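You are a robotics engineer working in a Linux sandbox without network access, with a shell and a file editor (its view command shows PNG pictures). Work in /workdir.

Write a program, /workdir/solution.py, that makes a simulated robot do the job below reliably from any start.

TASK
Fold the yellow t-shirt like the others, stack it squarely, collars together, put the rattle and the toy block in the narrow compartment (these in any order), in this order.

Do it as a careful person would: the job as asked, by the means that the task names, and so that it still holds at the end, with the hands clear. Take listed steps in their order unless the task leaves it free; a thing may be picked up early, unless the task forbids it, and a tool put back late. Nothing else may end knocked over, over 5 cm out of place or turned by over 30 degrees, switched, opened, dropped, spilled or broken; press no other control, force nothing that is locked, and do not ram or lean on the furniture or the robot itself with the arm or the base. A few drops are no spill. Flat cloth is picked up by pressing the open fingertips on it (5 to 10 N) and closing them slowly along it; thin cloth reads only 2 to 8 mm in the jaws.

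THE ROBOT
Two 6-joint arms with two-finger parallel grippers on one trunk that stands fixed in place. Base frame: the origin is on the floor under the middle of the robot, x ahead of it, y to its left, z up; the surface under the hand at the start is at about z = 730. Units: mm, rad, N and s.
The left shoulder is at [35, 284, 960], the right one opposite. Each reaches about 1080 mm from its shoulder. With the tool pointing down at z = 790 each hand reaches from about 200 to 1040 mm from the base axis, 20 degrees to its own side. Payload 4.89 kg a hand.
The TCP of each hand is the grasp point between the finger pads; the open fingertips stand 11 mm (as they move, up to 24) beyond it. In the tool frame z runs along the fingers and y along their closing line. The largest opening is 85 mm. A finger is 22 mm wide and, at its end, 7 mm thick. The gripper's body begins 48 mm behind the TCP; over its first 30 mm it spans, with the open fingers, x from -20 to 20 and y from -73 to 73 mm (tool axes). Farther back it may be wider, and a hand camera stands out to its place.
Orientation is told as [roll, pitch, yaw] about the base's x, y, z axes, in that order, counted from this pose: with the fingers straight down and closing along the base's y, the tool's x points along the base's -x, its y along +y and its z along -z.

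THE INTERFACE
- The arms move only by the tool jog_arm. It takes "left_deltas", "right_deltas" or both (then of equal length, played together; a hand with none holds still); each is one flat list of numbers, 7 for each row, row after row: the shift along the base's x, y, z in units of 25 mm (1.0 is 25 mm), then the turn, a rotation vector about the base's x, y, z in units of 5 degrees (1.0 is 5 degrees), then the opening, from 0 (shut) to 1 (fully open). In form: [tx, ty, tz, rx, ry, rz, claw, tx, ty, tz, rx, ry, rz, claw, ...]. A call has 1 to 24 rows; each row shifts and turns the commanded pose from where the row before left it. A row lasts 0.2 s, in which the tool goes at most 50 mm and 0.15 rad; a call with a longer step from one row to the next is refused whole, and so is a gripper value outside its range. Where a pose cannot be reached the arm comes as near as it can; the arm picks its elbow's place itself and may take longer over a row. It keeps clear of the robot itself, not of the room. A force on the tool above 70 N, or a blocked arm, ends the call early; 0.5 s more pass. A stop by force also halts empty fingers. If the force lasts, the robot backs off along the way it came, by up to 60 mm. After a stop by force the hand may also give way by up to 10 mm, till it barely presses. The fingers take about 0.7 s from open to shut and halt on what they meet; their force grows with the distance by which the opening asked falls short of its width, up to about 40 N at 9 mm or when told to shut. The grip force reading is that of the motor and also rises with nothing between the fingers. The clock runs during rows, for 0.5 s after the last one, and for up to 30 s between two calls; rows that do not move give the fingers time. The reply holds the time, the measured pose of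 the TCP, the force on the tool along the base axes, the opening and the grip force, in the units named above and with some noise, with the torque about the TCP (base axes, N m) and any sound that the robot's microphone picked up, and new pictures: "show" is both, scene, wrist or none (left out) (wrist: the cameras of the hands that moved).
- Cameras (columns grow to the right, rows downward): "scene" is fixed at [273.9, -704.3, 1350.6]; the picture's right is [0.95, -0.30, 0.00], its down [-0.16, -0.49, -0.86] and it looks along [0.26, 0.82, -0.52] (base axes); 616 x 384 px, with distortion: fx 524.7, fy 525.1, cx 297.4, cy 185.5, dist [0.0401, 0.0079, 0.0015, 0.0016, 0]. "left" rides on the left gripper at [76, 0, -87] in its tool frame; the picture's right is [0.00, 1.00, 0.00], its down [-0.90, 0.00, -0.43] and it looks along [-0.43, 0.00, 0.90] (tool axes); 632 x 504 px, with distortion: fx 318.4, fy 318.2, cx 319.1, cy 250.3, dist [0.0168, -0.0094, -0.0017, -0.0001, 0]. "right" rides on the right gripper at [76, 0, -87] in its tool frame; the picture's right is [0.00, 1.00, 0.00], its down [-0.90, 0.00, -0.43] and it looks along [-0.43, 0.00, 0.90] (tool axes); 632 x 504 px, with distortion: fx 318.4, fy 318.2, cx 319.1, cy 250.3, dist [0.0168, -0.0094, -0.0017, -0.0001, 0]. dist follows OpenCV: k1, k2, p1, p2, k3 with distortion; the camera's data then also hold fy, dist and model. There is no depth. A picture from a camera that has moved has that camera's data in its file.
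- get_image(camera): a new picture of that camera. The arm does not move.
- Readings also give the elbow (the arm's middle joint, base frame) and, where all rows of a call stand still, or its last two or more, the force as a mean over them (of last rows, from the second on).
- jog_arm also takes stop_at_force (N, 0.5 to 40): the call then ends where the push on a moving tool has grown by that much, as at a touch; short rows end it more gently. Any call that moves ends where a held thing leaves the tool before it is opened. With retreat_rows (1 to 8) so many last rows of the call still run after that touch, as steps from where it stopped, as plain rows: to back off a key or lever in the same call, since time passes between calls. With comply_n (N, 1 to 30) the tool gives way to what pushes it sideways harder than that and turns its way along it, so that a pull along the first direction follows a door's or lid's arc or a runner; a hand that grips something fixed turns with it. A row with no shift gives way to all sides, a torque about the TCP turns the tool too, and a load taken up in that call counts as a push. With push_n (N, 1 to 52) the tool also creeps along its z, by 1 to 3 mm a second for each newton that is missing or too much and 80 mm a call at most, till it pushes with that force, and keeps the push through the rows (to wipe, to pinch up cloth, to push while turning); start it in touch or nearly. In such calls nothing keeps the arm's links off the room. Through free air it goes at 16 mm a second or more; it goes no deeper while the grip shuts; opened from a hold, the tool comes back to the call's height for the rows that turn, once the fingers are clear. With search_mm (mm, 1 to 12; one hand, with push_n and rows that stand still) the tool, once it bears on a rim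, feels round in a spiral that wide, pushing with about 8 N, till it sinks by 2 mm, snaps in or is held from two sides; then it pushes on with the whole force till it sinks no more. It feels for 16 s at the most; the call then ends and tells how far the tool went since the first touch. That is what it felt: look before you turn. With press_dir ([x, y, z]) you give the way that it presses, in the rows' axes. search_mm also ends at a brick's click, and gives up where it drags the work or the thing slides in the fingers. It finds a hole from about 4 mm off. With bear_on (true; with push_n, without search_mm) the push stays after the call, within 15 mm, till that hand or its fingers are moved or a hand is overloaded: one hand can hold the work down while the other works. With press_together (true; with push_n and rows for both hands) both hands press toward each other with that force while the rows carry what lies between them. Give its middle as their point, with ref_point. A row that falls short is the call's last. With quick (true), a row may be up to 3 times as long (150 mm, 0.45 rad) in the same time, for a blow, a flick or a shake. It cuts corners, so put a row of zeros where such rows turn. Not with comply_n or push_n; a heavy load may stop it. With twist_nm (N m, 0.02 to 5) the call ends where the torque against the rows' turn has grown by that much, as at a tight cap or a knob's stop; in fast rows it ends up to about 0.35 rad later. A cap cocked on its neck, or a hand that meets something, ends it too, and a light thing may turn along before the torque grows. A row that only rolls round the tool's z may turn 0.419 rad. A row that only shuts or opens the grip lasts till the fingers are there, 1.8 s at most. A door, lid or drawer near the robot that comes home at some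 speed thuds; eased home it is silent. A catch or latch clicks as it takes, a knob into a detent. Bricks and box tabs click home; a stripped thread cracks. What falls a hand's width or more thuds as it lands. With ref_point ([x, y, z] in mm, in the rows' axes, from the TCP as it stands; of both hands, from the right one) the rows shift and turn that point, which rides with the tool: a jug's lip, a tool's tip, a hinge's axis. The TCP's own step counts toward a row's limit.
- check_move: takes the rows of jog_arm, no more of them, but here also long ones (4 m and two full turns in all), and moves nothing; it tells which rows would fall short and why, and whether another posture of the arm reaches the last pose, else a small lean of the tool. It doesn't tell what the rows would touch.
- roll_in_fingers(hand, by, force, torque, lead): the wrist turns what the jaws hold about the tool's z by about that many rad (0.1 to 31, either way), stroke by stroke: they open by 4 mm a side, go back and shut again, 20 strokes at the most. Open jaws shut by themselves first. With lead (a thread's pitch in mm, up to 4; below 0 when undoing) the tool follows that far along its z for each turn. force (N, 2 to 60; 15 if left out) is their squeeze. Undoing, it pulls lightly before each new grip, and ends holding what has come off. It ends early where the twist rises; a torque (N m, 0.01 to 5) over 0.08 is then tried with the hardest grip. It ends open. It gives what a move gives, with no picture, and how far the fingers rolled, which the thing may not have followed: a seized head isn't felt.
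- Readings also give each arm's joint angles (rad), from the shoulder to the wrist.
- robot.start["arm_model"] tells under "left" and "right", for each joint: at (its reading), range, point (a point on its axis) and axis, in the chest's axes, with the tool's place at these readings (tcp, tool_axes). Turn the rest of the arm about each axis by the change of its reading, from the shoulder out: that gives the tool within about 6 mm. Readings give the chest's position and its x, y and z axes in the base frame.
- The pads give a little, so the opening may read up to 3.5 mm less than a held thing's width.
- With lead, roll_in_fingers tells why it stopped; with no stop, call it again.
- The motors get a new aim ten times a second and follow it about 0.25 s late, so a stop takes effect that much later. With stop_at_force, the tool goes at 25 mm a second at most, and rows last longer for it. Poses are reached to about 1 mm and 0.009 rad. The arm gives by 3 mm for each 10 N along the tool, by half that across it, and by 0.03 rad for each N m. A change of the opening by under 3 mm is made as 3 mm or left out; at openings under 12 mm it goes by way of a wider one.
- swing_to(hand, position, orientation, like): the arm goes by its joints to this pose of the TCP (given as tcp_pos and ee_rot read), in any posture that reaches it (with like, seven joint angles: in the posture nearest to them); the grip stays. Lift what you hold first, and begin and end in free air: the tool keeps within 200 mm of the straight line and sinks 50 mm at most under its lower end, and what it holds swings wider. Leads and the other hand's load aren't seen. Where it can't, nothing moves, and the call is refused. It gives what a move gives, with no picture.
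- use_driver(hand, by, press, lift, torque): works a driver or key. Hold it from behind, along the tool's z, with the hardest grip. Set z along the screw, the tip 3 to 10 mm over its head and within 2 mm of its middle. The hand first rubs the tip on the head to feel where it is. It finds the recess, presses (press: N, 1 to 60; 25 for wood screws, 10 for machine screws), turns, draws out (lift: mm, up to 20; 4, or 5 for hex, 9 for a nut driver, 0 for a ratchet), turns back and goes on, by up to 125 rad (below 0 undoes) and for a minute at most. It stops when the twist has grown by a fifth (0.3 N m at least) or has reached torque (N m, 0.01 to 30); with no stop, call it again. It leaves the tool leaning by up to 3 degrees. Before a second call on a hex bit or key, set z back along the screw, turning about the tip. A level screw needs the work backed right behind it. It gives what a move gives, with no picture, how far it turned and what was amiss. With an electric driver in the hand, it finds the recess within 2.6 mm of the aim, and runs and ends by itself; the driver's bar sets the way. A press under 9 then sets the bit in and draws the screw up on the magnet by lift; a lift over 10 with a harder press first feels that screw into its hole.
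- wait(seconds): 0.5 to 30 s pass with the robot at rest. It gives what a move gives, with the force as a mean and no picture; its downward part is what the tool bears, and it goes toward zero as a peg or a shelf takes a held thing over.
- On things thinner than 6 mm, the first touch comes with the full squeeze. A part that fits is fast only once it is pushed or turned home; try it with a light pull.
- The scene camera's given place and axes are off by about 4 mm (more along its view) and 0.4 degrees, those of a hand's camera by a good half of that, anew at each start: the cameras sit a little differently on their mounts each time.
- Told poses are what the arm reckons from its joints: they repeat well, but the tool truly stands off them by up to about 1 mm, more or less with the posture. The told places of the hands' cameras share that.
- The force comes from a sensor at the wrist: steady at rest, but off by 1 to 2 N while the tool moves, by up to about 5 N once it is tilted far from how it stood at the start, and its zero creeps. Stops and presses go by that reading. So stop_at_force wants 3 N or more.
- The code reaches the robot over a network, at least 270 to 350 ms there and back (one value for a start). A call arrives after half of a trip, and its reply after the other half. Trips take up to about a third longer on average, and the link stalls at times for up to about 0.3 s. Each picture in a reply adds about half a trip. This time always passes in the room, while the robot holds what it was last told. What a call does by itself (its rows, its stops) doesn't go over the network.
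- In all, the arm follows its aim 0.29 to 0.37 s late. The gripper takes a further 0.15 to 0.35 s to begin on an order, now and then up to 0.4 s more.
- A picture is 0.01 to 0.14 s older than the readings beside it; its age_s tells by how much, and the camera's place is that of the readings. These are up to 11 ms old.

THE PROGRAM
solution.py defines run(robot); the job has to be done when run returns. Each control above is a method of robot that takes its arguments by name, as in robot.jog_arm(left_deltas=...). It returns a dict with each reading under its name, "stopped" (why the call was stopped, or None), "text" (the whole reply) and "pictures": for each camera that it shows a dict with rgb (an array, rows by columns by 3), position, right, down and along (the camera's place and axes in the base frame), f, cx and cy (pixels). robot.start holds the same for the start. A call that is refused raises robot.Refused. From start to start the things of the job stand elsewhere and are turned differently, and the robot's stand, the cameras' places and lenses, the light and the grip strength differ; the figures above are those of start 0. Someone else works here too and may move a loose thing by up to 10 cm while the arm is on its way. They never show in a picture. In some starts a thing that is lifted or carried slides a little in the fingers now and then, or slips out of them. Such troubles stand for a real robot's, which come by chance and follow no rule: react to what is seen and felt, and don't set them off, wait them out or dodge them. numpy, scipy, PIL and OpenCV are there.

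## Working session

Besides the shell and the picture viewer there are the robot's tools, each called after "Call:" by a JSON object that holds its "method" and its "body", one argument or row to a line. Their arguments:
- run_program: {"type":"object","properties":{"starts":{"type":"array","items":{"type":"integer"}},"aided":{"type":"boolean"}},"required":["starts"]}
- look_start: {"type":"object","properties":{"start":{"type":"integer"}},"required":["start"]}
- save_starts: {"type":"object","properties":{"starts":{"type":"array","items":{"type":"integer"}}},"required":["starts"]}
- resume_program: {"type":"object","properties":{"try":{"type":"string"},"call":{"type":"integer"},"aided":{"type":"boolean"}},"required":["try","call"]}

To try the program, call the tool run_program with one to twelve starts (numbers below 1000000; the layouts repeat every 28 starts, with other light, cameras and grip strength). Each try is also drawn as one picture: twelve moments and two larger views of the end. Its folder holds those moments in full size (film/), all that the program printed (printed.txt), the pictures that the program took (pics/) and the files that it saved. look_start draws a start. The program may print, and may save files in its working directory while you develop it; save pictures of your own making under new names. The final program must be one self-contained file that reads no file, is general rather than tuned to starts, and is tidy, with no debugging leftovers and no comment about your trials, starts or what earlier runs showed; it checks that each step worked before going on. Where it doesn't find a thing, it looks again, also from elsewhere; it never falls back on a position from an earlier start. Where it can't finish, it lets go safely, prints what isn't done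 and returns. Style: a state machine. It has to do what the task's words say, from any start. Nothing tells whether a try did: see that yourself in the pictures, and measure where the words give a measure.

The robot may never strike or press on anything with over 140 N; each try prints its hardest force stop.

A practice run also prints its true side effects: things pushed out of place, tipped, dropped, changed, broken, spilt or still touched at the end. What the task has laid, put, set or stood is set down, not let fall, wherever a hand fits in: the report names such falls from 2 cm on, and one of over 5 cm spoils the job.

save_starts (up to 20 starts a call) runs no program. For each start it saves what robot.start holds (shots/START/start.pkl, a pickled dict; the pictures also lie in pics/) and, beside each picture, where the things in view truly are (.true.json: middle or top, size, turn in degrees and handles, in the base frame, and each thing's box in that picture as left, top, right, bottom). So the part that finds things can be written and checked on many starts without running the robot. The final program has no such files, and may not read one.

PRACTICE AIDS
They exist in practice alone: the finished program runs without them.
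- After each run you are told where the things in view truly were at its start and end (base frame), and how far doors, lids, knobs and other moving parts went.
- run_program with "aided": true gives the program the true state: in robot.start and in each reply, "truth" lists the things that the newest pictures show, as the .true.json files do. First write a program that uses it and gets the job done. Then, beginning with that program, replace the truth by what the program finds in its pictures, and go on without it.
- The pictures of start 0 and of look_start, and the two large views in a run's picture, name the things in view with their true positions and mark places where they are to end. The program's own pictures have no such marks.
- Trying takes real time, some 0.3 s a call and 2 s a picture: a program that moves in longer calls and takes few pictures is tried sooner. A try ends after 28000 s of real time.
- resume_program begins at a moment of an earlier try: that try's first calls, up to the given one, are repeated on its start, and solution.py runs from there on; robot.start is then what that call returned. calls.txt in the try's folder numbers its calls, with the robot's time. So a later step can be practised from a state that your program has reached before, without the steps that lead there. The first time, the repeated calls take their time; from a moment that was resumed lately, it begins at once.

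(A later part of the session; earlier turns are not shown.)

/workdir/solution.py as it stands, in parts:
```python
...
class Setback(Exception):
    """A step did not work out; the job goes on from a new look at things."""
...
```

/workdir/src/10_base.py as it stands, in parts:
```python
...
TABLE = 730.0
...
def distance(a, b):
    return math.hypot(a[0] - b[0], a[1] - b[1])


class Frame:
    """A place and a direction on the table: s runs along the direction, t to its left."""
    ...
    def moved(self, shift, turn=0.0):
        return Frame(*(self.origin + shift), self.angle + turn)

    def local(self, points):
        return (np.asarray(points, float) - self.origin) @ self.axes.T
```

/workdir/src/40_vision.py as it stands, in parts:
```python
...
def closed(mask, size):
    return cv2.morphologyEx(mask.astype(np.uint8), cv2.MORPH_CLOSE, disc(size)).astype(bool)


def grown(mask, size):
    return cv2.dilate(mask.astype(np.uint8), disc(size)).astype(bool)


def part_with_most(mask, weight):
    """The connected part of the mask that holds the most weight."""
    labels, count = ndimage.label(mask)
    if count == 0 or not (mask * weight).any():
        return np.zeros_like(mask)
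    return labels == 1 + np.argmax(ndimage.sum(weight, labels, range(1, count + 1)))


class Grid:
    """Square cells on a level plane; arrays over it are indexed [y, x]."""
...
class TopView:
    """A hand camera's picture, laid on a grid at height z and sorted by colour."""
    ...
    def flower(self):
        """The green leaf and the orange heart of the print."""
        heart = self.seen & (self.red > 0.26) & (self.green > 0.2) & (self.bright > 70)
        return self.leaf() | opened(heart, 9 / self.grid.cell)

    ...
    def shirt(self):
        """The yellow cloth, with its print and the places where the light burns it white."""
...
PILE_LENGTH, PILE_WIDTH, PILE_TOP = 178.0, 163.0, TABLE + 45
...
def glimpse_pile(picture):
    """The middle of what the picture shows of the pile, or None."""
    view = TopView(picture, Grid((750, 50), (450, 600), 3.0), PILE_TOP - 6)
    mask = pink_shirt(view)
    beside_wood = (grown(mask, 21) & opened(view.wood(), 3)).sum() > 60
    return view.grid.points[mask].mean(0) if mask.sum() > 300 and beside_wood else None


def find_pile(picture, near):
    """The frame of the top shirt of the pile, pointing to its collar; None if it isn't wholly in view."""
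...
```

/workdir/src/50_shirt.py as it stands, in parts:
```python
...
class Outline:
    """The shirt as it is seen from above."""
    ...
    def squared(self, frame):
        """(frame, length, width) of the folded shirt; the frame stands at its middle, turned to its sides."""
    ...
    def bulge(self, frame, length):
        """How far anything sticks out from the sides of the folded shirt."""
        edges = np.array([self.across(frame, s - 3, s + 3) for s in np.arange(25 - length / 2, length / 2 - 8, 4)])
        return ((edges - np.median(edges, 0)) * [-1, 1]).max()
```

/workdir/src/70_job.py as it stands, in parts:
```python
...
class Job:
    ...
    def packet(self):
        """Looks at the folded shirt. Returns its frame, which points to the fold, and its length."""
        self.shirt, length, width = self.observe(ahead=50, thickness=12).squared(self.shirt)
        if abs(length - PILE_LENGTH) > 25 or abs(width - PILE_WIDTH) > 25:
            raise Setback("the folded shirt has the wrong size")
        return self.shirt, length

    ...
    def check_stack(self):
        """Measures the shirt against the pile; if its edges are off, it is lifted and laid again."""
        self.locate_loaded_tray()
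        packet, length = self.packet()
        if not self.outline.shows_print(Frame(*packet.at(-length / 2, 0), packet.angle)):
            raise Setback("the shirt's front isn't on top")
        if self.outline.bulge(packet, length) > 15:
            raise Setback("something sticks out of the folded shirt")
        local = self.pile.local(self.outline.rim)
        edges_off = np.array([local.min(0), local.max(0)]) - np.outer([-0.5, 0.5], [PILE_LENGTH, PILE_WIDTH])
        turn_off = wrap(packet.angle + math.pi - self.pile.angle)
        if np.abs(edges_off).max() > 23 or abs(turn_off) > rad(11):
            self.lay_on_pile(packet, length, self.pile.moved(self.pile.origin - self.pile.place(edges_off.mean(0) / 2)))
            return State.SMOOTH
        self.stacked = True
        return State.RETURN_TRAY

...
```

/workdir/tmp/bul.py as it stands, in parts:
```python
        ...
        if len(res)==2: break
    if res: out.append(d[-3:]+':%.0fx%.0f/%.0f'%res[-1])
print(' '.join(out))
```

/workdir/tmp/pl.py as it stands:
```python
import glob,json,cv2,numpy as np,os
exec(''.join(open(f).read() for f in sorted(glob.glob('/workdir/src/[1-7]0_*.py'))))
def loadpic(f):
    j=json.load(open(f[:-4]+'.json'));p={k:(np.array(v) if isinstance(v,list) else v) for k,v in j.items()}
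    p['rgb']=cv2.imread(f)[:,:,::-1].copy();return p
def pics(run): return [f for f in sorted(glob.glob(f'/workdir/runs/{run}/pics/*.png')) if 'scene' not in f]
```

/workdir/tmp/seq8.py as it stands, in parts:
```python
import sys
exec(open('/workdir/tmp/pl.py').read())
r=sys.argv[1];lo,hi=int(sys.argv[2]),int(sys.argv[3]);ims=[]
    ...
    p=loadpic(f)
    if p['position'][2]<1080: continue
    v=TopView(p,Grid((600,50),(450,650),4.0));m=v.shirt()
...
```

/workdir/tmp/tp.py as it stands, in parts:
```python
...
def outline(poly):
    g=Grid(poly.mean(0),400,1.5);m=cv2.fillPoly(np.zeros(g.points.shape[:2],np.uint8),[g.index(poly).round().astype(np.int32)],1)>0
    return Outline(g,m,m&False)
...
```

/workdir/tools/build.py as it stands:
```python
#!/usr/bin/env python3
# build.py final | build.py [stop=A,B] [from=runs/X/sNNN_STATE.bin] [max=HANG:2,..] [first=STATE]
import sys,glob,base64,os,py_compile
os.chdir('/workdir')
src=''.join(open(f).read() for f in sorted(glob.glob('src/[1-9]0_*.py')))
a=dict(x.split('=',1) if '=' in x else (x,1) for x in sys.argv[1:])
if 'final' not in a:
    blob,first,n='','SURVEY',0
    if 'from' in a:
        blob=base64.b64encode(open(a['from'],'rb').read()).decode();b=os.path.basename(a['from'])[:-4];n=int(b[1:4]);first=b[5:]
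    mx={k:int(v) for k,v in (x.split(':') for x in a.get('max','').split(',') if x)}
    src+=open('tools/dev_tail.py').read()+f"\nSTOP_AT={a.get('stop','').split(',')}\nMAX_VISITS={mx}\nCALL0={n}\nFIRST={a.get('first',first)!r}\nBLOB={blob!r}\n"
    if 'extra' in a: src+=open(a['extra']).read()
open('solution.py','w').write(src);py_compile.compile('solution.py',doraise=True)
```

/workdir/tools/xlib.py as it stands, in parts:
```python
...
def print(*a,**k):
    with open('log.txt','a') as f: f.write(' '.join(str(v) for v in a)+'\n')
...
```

View /workdir/tmp/b.png

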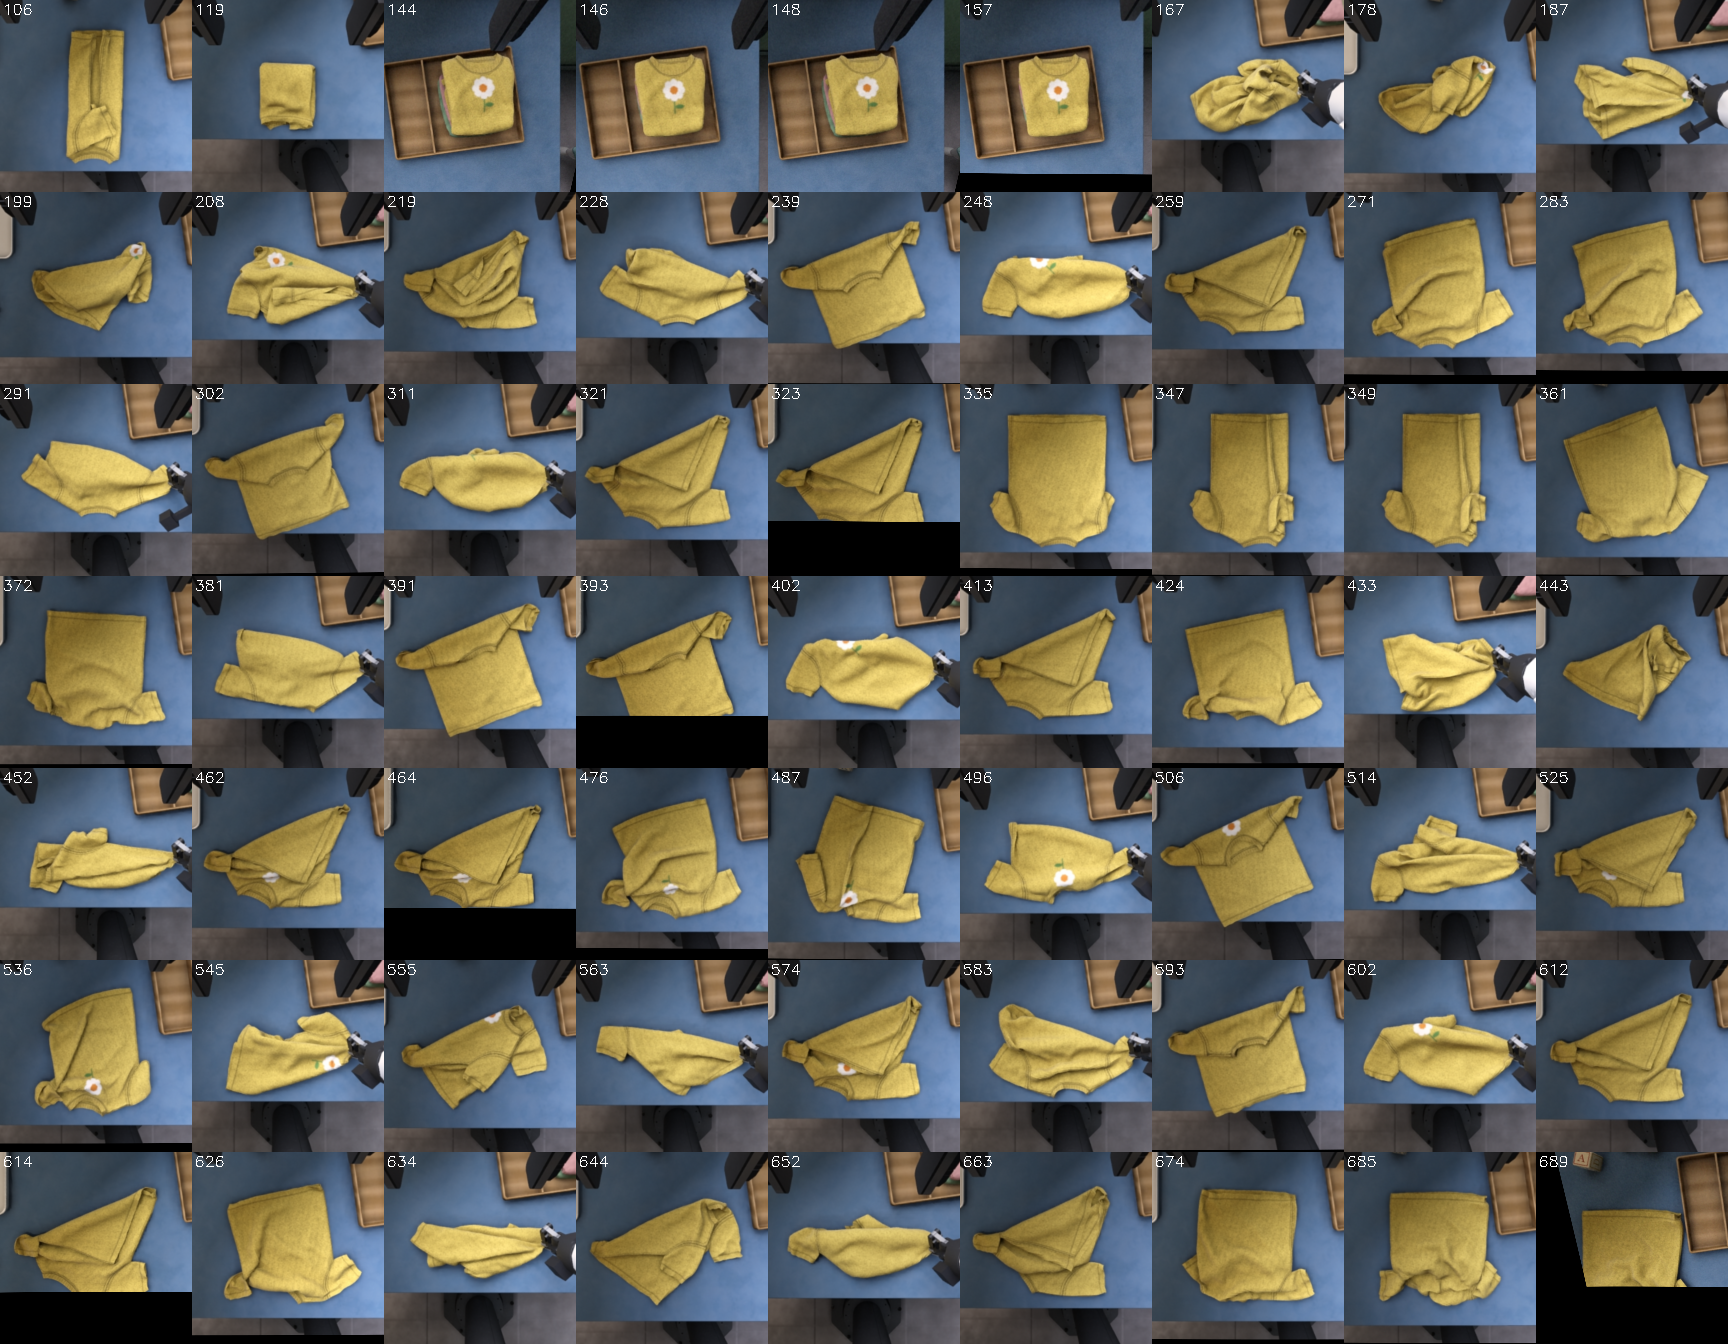

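View /workdir/tmp/c.png

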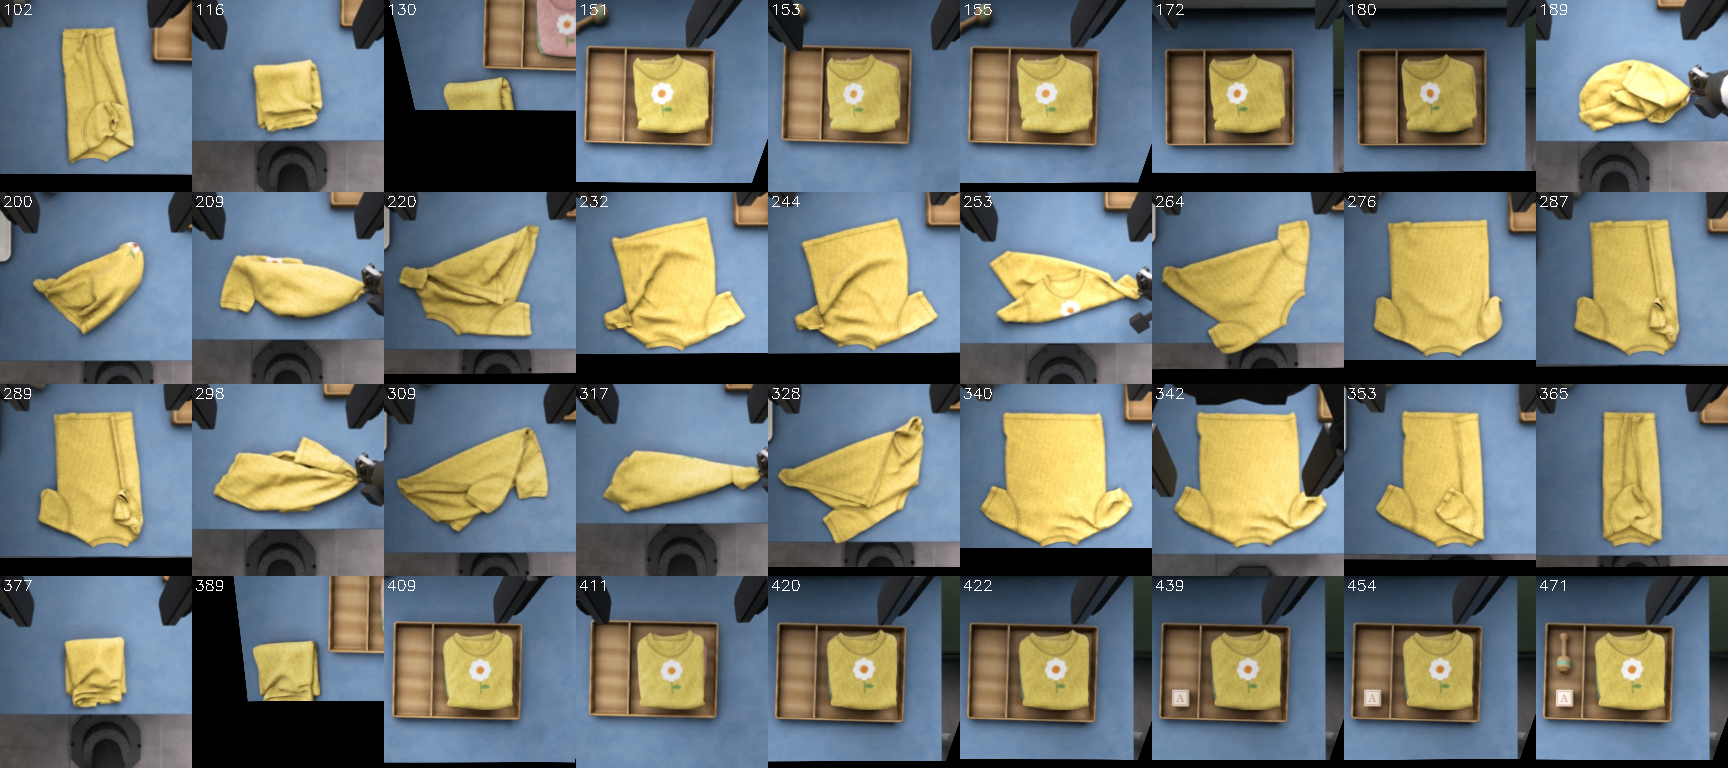

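```bash
cd /workdir && python3 tools/build.py final && cat > tmp/seq9.py <<'E'
import sys
exec(open('/workdir/tmp/pl.py').read())
import multiprocessing as mp
cv2.setNumThreads(1)
def one(r):
    seq=[]
    for f in pics(r):
        n=int(f.split('/')[-1][:3])
        if n<35 or n>230: continue
        p=loadpic(f)
        if p['position'][2]<1080: continue
        v=TopView(p,Grid((600,50),(450,650),4.0));m=v.shirt()
        if m.sum()<900 or (grown(m,5)&~v.seen).sum()>6: continue
        seq.append((n,p,v.grid.points[m].mean(0),m.sum()*16,(v.flower()&m).sum()))
    j=min(k for k,s in enumerate(seq) if s[3]<38000 and s[4]<3 and k>2 and 42000<seq[k-1][3]<62000 and seq[k-1][4]<3)
    k=min(k for k in range(j,len(seq)) if seq[k][4]>=3)
    ims=[]
    for q in [j-4,j-3,j-2,j-1,j,min(k+1,len(seq)-1)]:
        q=max(q,0);z=3 if q<j else 12 if q==j else PILE_TOP+12-TABLE
        g=Grid(seq[q][2],(200,220) if q<j-1 else (200,115),1.7);w=TopView(seq[q][1],g,TABLE+z)
        im=np.ascontiguousarray(w.rgb.astype(np.uint8)[...,::-1].transpose(1,0,2)[::-1,::-1])
        t=f'{r[-3:]}:{seq[q][0]}'
        if q>=j:
            m=w.shirt();o=Outline(g,part_with_most(closed(m,5),m),w.flower());fr,L,W=o.squared(Frame(*o.centre,0 if q==j else np.pi));t='%.0fx%.0f/%.0f'%(L,W,o.bulge(fr,L));print(r,t)
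        cv2.putText(im,t,(2,14),0,0.5,(255,255,255),1);ims.append(im)
    return np.hstack(ims[1:])
rs=[r.split('/')[-1] for b in sys.argv[1:] for r in sorted(glob.glob(f'/workdir/runs/{b}*'))]
with mp.Pool(2) as P: R=P.map(one,rs)
while len(R)%2: R.append(R[0]*0)
cv2.imwrite('/workdir/tmp/b.png',np.vstack([np.hstack(R[i:i+2]) for i in range(0,len(R),2)]))
E
python3 tmp/seq9.py 063
```

```text
063_start651 172x149/2
063_start651 285x191/37
063_start653 169x157/2
063_start653 212x233/3
063_start655 172x151/3
063_start655 188x160/4
063_start657 176x170/2
063_start657 177x168/2
```

View /workdir/tmp/b.png

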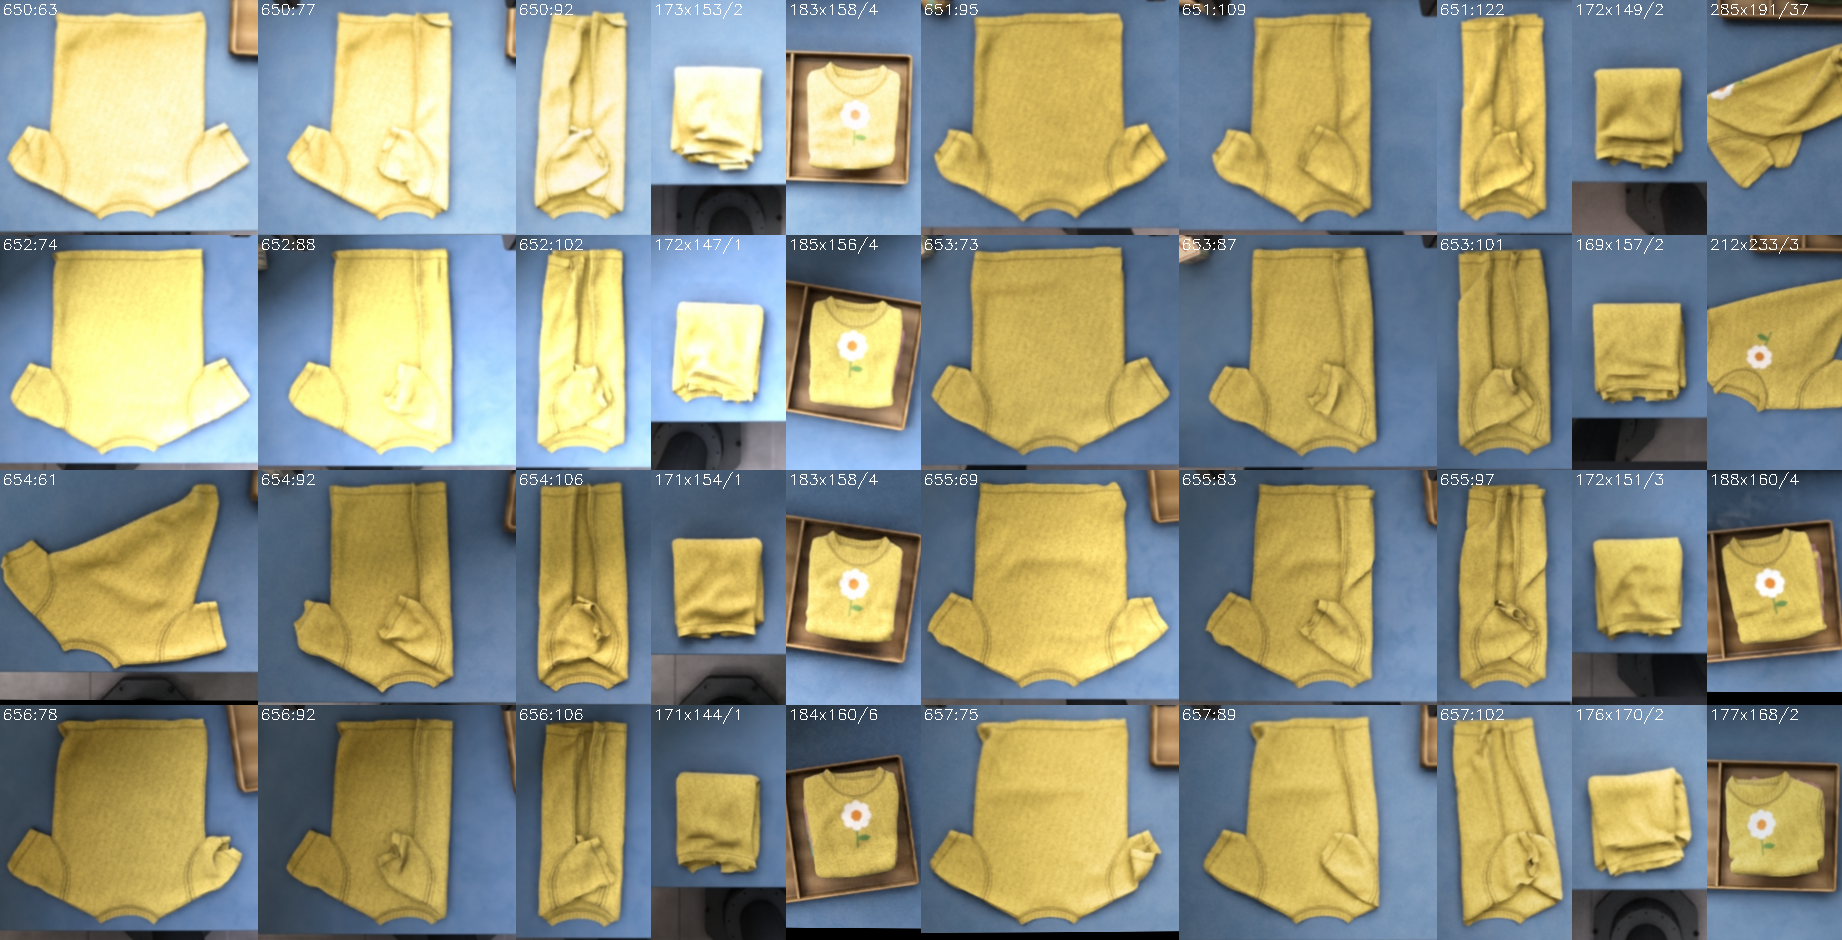

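```bash
cd /workdir && cat > tmp/off.py <<'E'
import sys
exec(open('/workdir/tmp/pl.py').read())
import multiprocessing as mp
cv2.setNumThreads(1)
def one(d):
    fs=pics(d.split('/')[-1]);pile=None;res=[]
    for f in fs[8:]:
        p=loadpic(f);gl=glimpse_pile(p) if not res else None
        if gl is not None:
            q=find_pile(p,gl)
            if q: pile=q;continue
        if pile is None: continue
        g=Grid(pile.origin,200,1.5);v=TopView(p,g,PILE_TOP+12);m=v.shirt()
        if not 20000<m.sum()*2.25<36000 or distance(g.points[m].mean(0),pile.origin)>40: continue
        o=Outline(g,part_with_most(closed(m,5),m),v.flower())
        try: fr,L,W=o.squared(pile.moved(0,math.pi))
        except Setback: continue
        if not len(o.flower): continue
        t=fr.local(o.flower)[:,1];res.append((np.median(t),t.mean(),W,L))
        if len(res)==2: break
    return d[-3:]+':%+.0f/%+.0f %.0f %.0f'%res[-1] if res else d[-3:]+':-'
ds=[d for r in sys.argv[1:] for d in sorted(glob.glob(f'/workdir/runs/{r}_start*'))]
with mp.Pool(2) as P: print(' | '.join(P.map(one,ds)))
E
time python3 tmp/off.py 058 059 060 063
```

```text
616:+0/+1 171 182 | 617:-1/-4 153 174 | 618:+7/+8 167 189 | 619:+4/+5 174 186 | 620:+8/+9 171 181 | 621:+16/+16 157 184 | 622:-7/-6 175 182 | 623:+2/+2 161 183 | 624:+3/+4 152 180 | 625:+4/+4 158 188 | 632:+11/+12 164 186 | 633:+21/+21 182 188 | 626:+4/+5 149 181 | 627:+11/+12 179 186 | 628:+2/+3 154 187 | 629:-13/-12 168 188 | 630:+2/+3 156 187 | 631:+3/+4 167 189 | 633:+21/+21 185 186 | 634:+11/+12 156 188 | 635:+2/-1 157 184 | 636:+6/+7 165 194 | 637:- | 638:+4/+6 158 193 | 637:+6/-4 158 187 | 639:+7/+7 168 186 | 640:+6/+6 171 188 | 641:+20/+20 189 187 | 642:+3/-3 159 187 | 643:+6/+7 159 180 | 644:+7/+7 155 179 | 645:+3/+3 152 179 | 646:-10/-9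 170 185 | 647:+2/-8 154 187 | 648:+4/+4 156 181 | 649:+1/+2 164 181 | 650:+14/+14 158 184 | 651:+6/+6 165 187 | 652:+7/+7 156 185 | 653:+5/+6 161 186 | 654:+4/+5 157 184 | 655:-2/-1 161 188 | 656:+9/+10 160 184 | 657:-18/-18 169 178
real	0m24.683s
user	0m39.743s
sys	0m5.231s
```

```bash
cd /workdir && python3 - <<'E'
def sub(f,a,b):
    s=open(f).read(); assert s.count(a)==1,(f,a,s.count(a)); open(f,'w').write(s.replace(a,b))
sub('src/70_job.py','''        if self.outline.bulge(packet, length) > 15:
''','''        if abs(np.median(packet.local(self.outline.flower)[:, 1])) > 25:
            raise Setback("the shirt is folded off its middle")
        if self.outline.bulge(packet, length) > 15:
''')
E
python3 tools/build.py final && python3 tmp/un.py; diff solution.py bak/final_2140.py; cp solution.py bak/final_0010.py; cp -r src bak/src_0010; grep -n "open(\|imwrite\|FORCED\|truth" solution.py
```

```text
attrs never read set()
1747 lines; longest [124, 124, 124, 124, 123, 123, 123, 122, 122, 122, 121, 120]
["# The tray's frame points the way the collars do; the narrow compartment lies at one of its ends.", "# In the shirt's frame s runs from the tips of the collar to the hem.", '# Where the shoulders are taken, round after round of laying flat; a grip near the collar lets a bunched sleeve fall free.', '# The ways of a fold, as (share of the distance, share of the height).', '# ---- finding things', '# ---- making room', '# ---- the toys', '# ---- spreading the shirt', '# ---- folding and stacking', '# ---- when something goes wrong']
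['print(', 'print(', 'print(', 'print(', 'print(', 'print(', 'print(', 'print(', 'print(']
931c931
< HEM_TRAVEL, HEM_WIPE, SLEEVE_WIPE = 77.0, 32.0, 45.0
---
> HEM_TRAVEL, HEM_WIPE, SLEEVE_WIPE = 72.0, 32.0, 45.0
1002c1002
<     ends = strip.place(grips * [-1, 1] + [2 * (collar + FOLDED_LENGTH) + 25, -3])
---
>     ends = strip.place(grips * [-1, 1] + [2 * (collar + FOLDED_LENGTH) + 25, 0])
1623c1623
<         if abs(length - PILE_LENGTH) > 25 or abs(width - PILE_WIDTH) > 25:
---
>         if abs(length - PILE_LENGTH) > 27 or abs(width - PILE_WIDTH) > 27:
1628d1627
<         strip = self.shirt
1630,1631d1628
<         if abs(wrap(packet.angle - strip.angle)) > rad(8):
<             raise Setback("the shirt is folded askew")
1672,1673d1668
<         if abs(np.median(packet.local(self.outline.flower)[:, 1])) > 25:
<             raise Setback("the shirt is folded off its middle")
```

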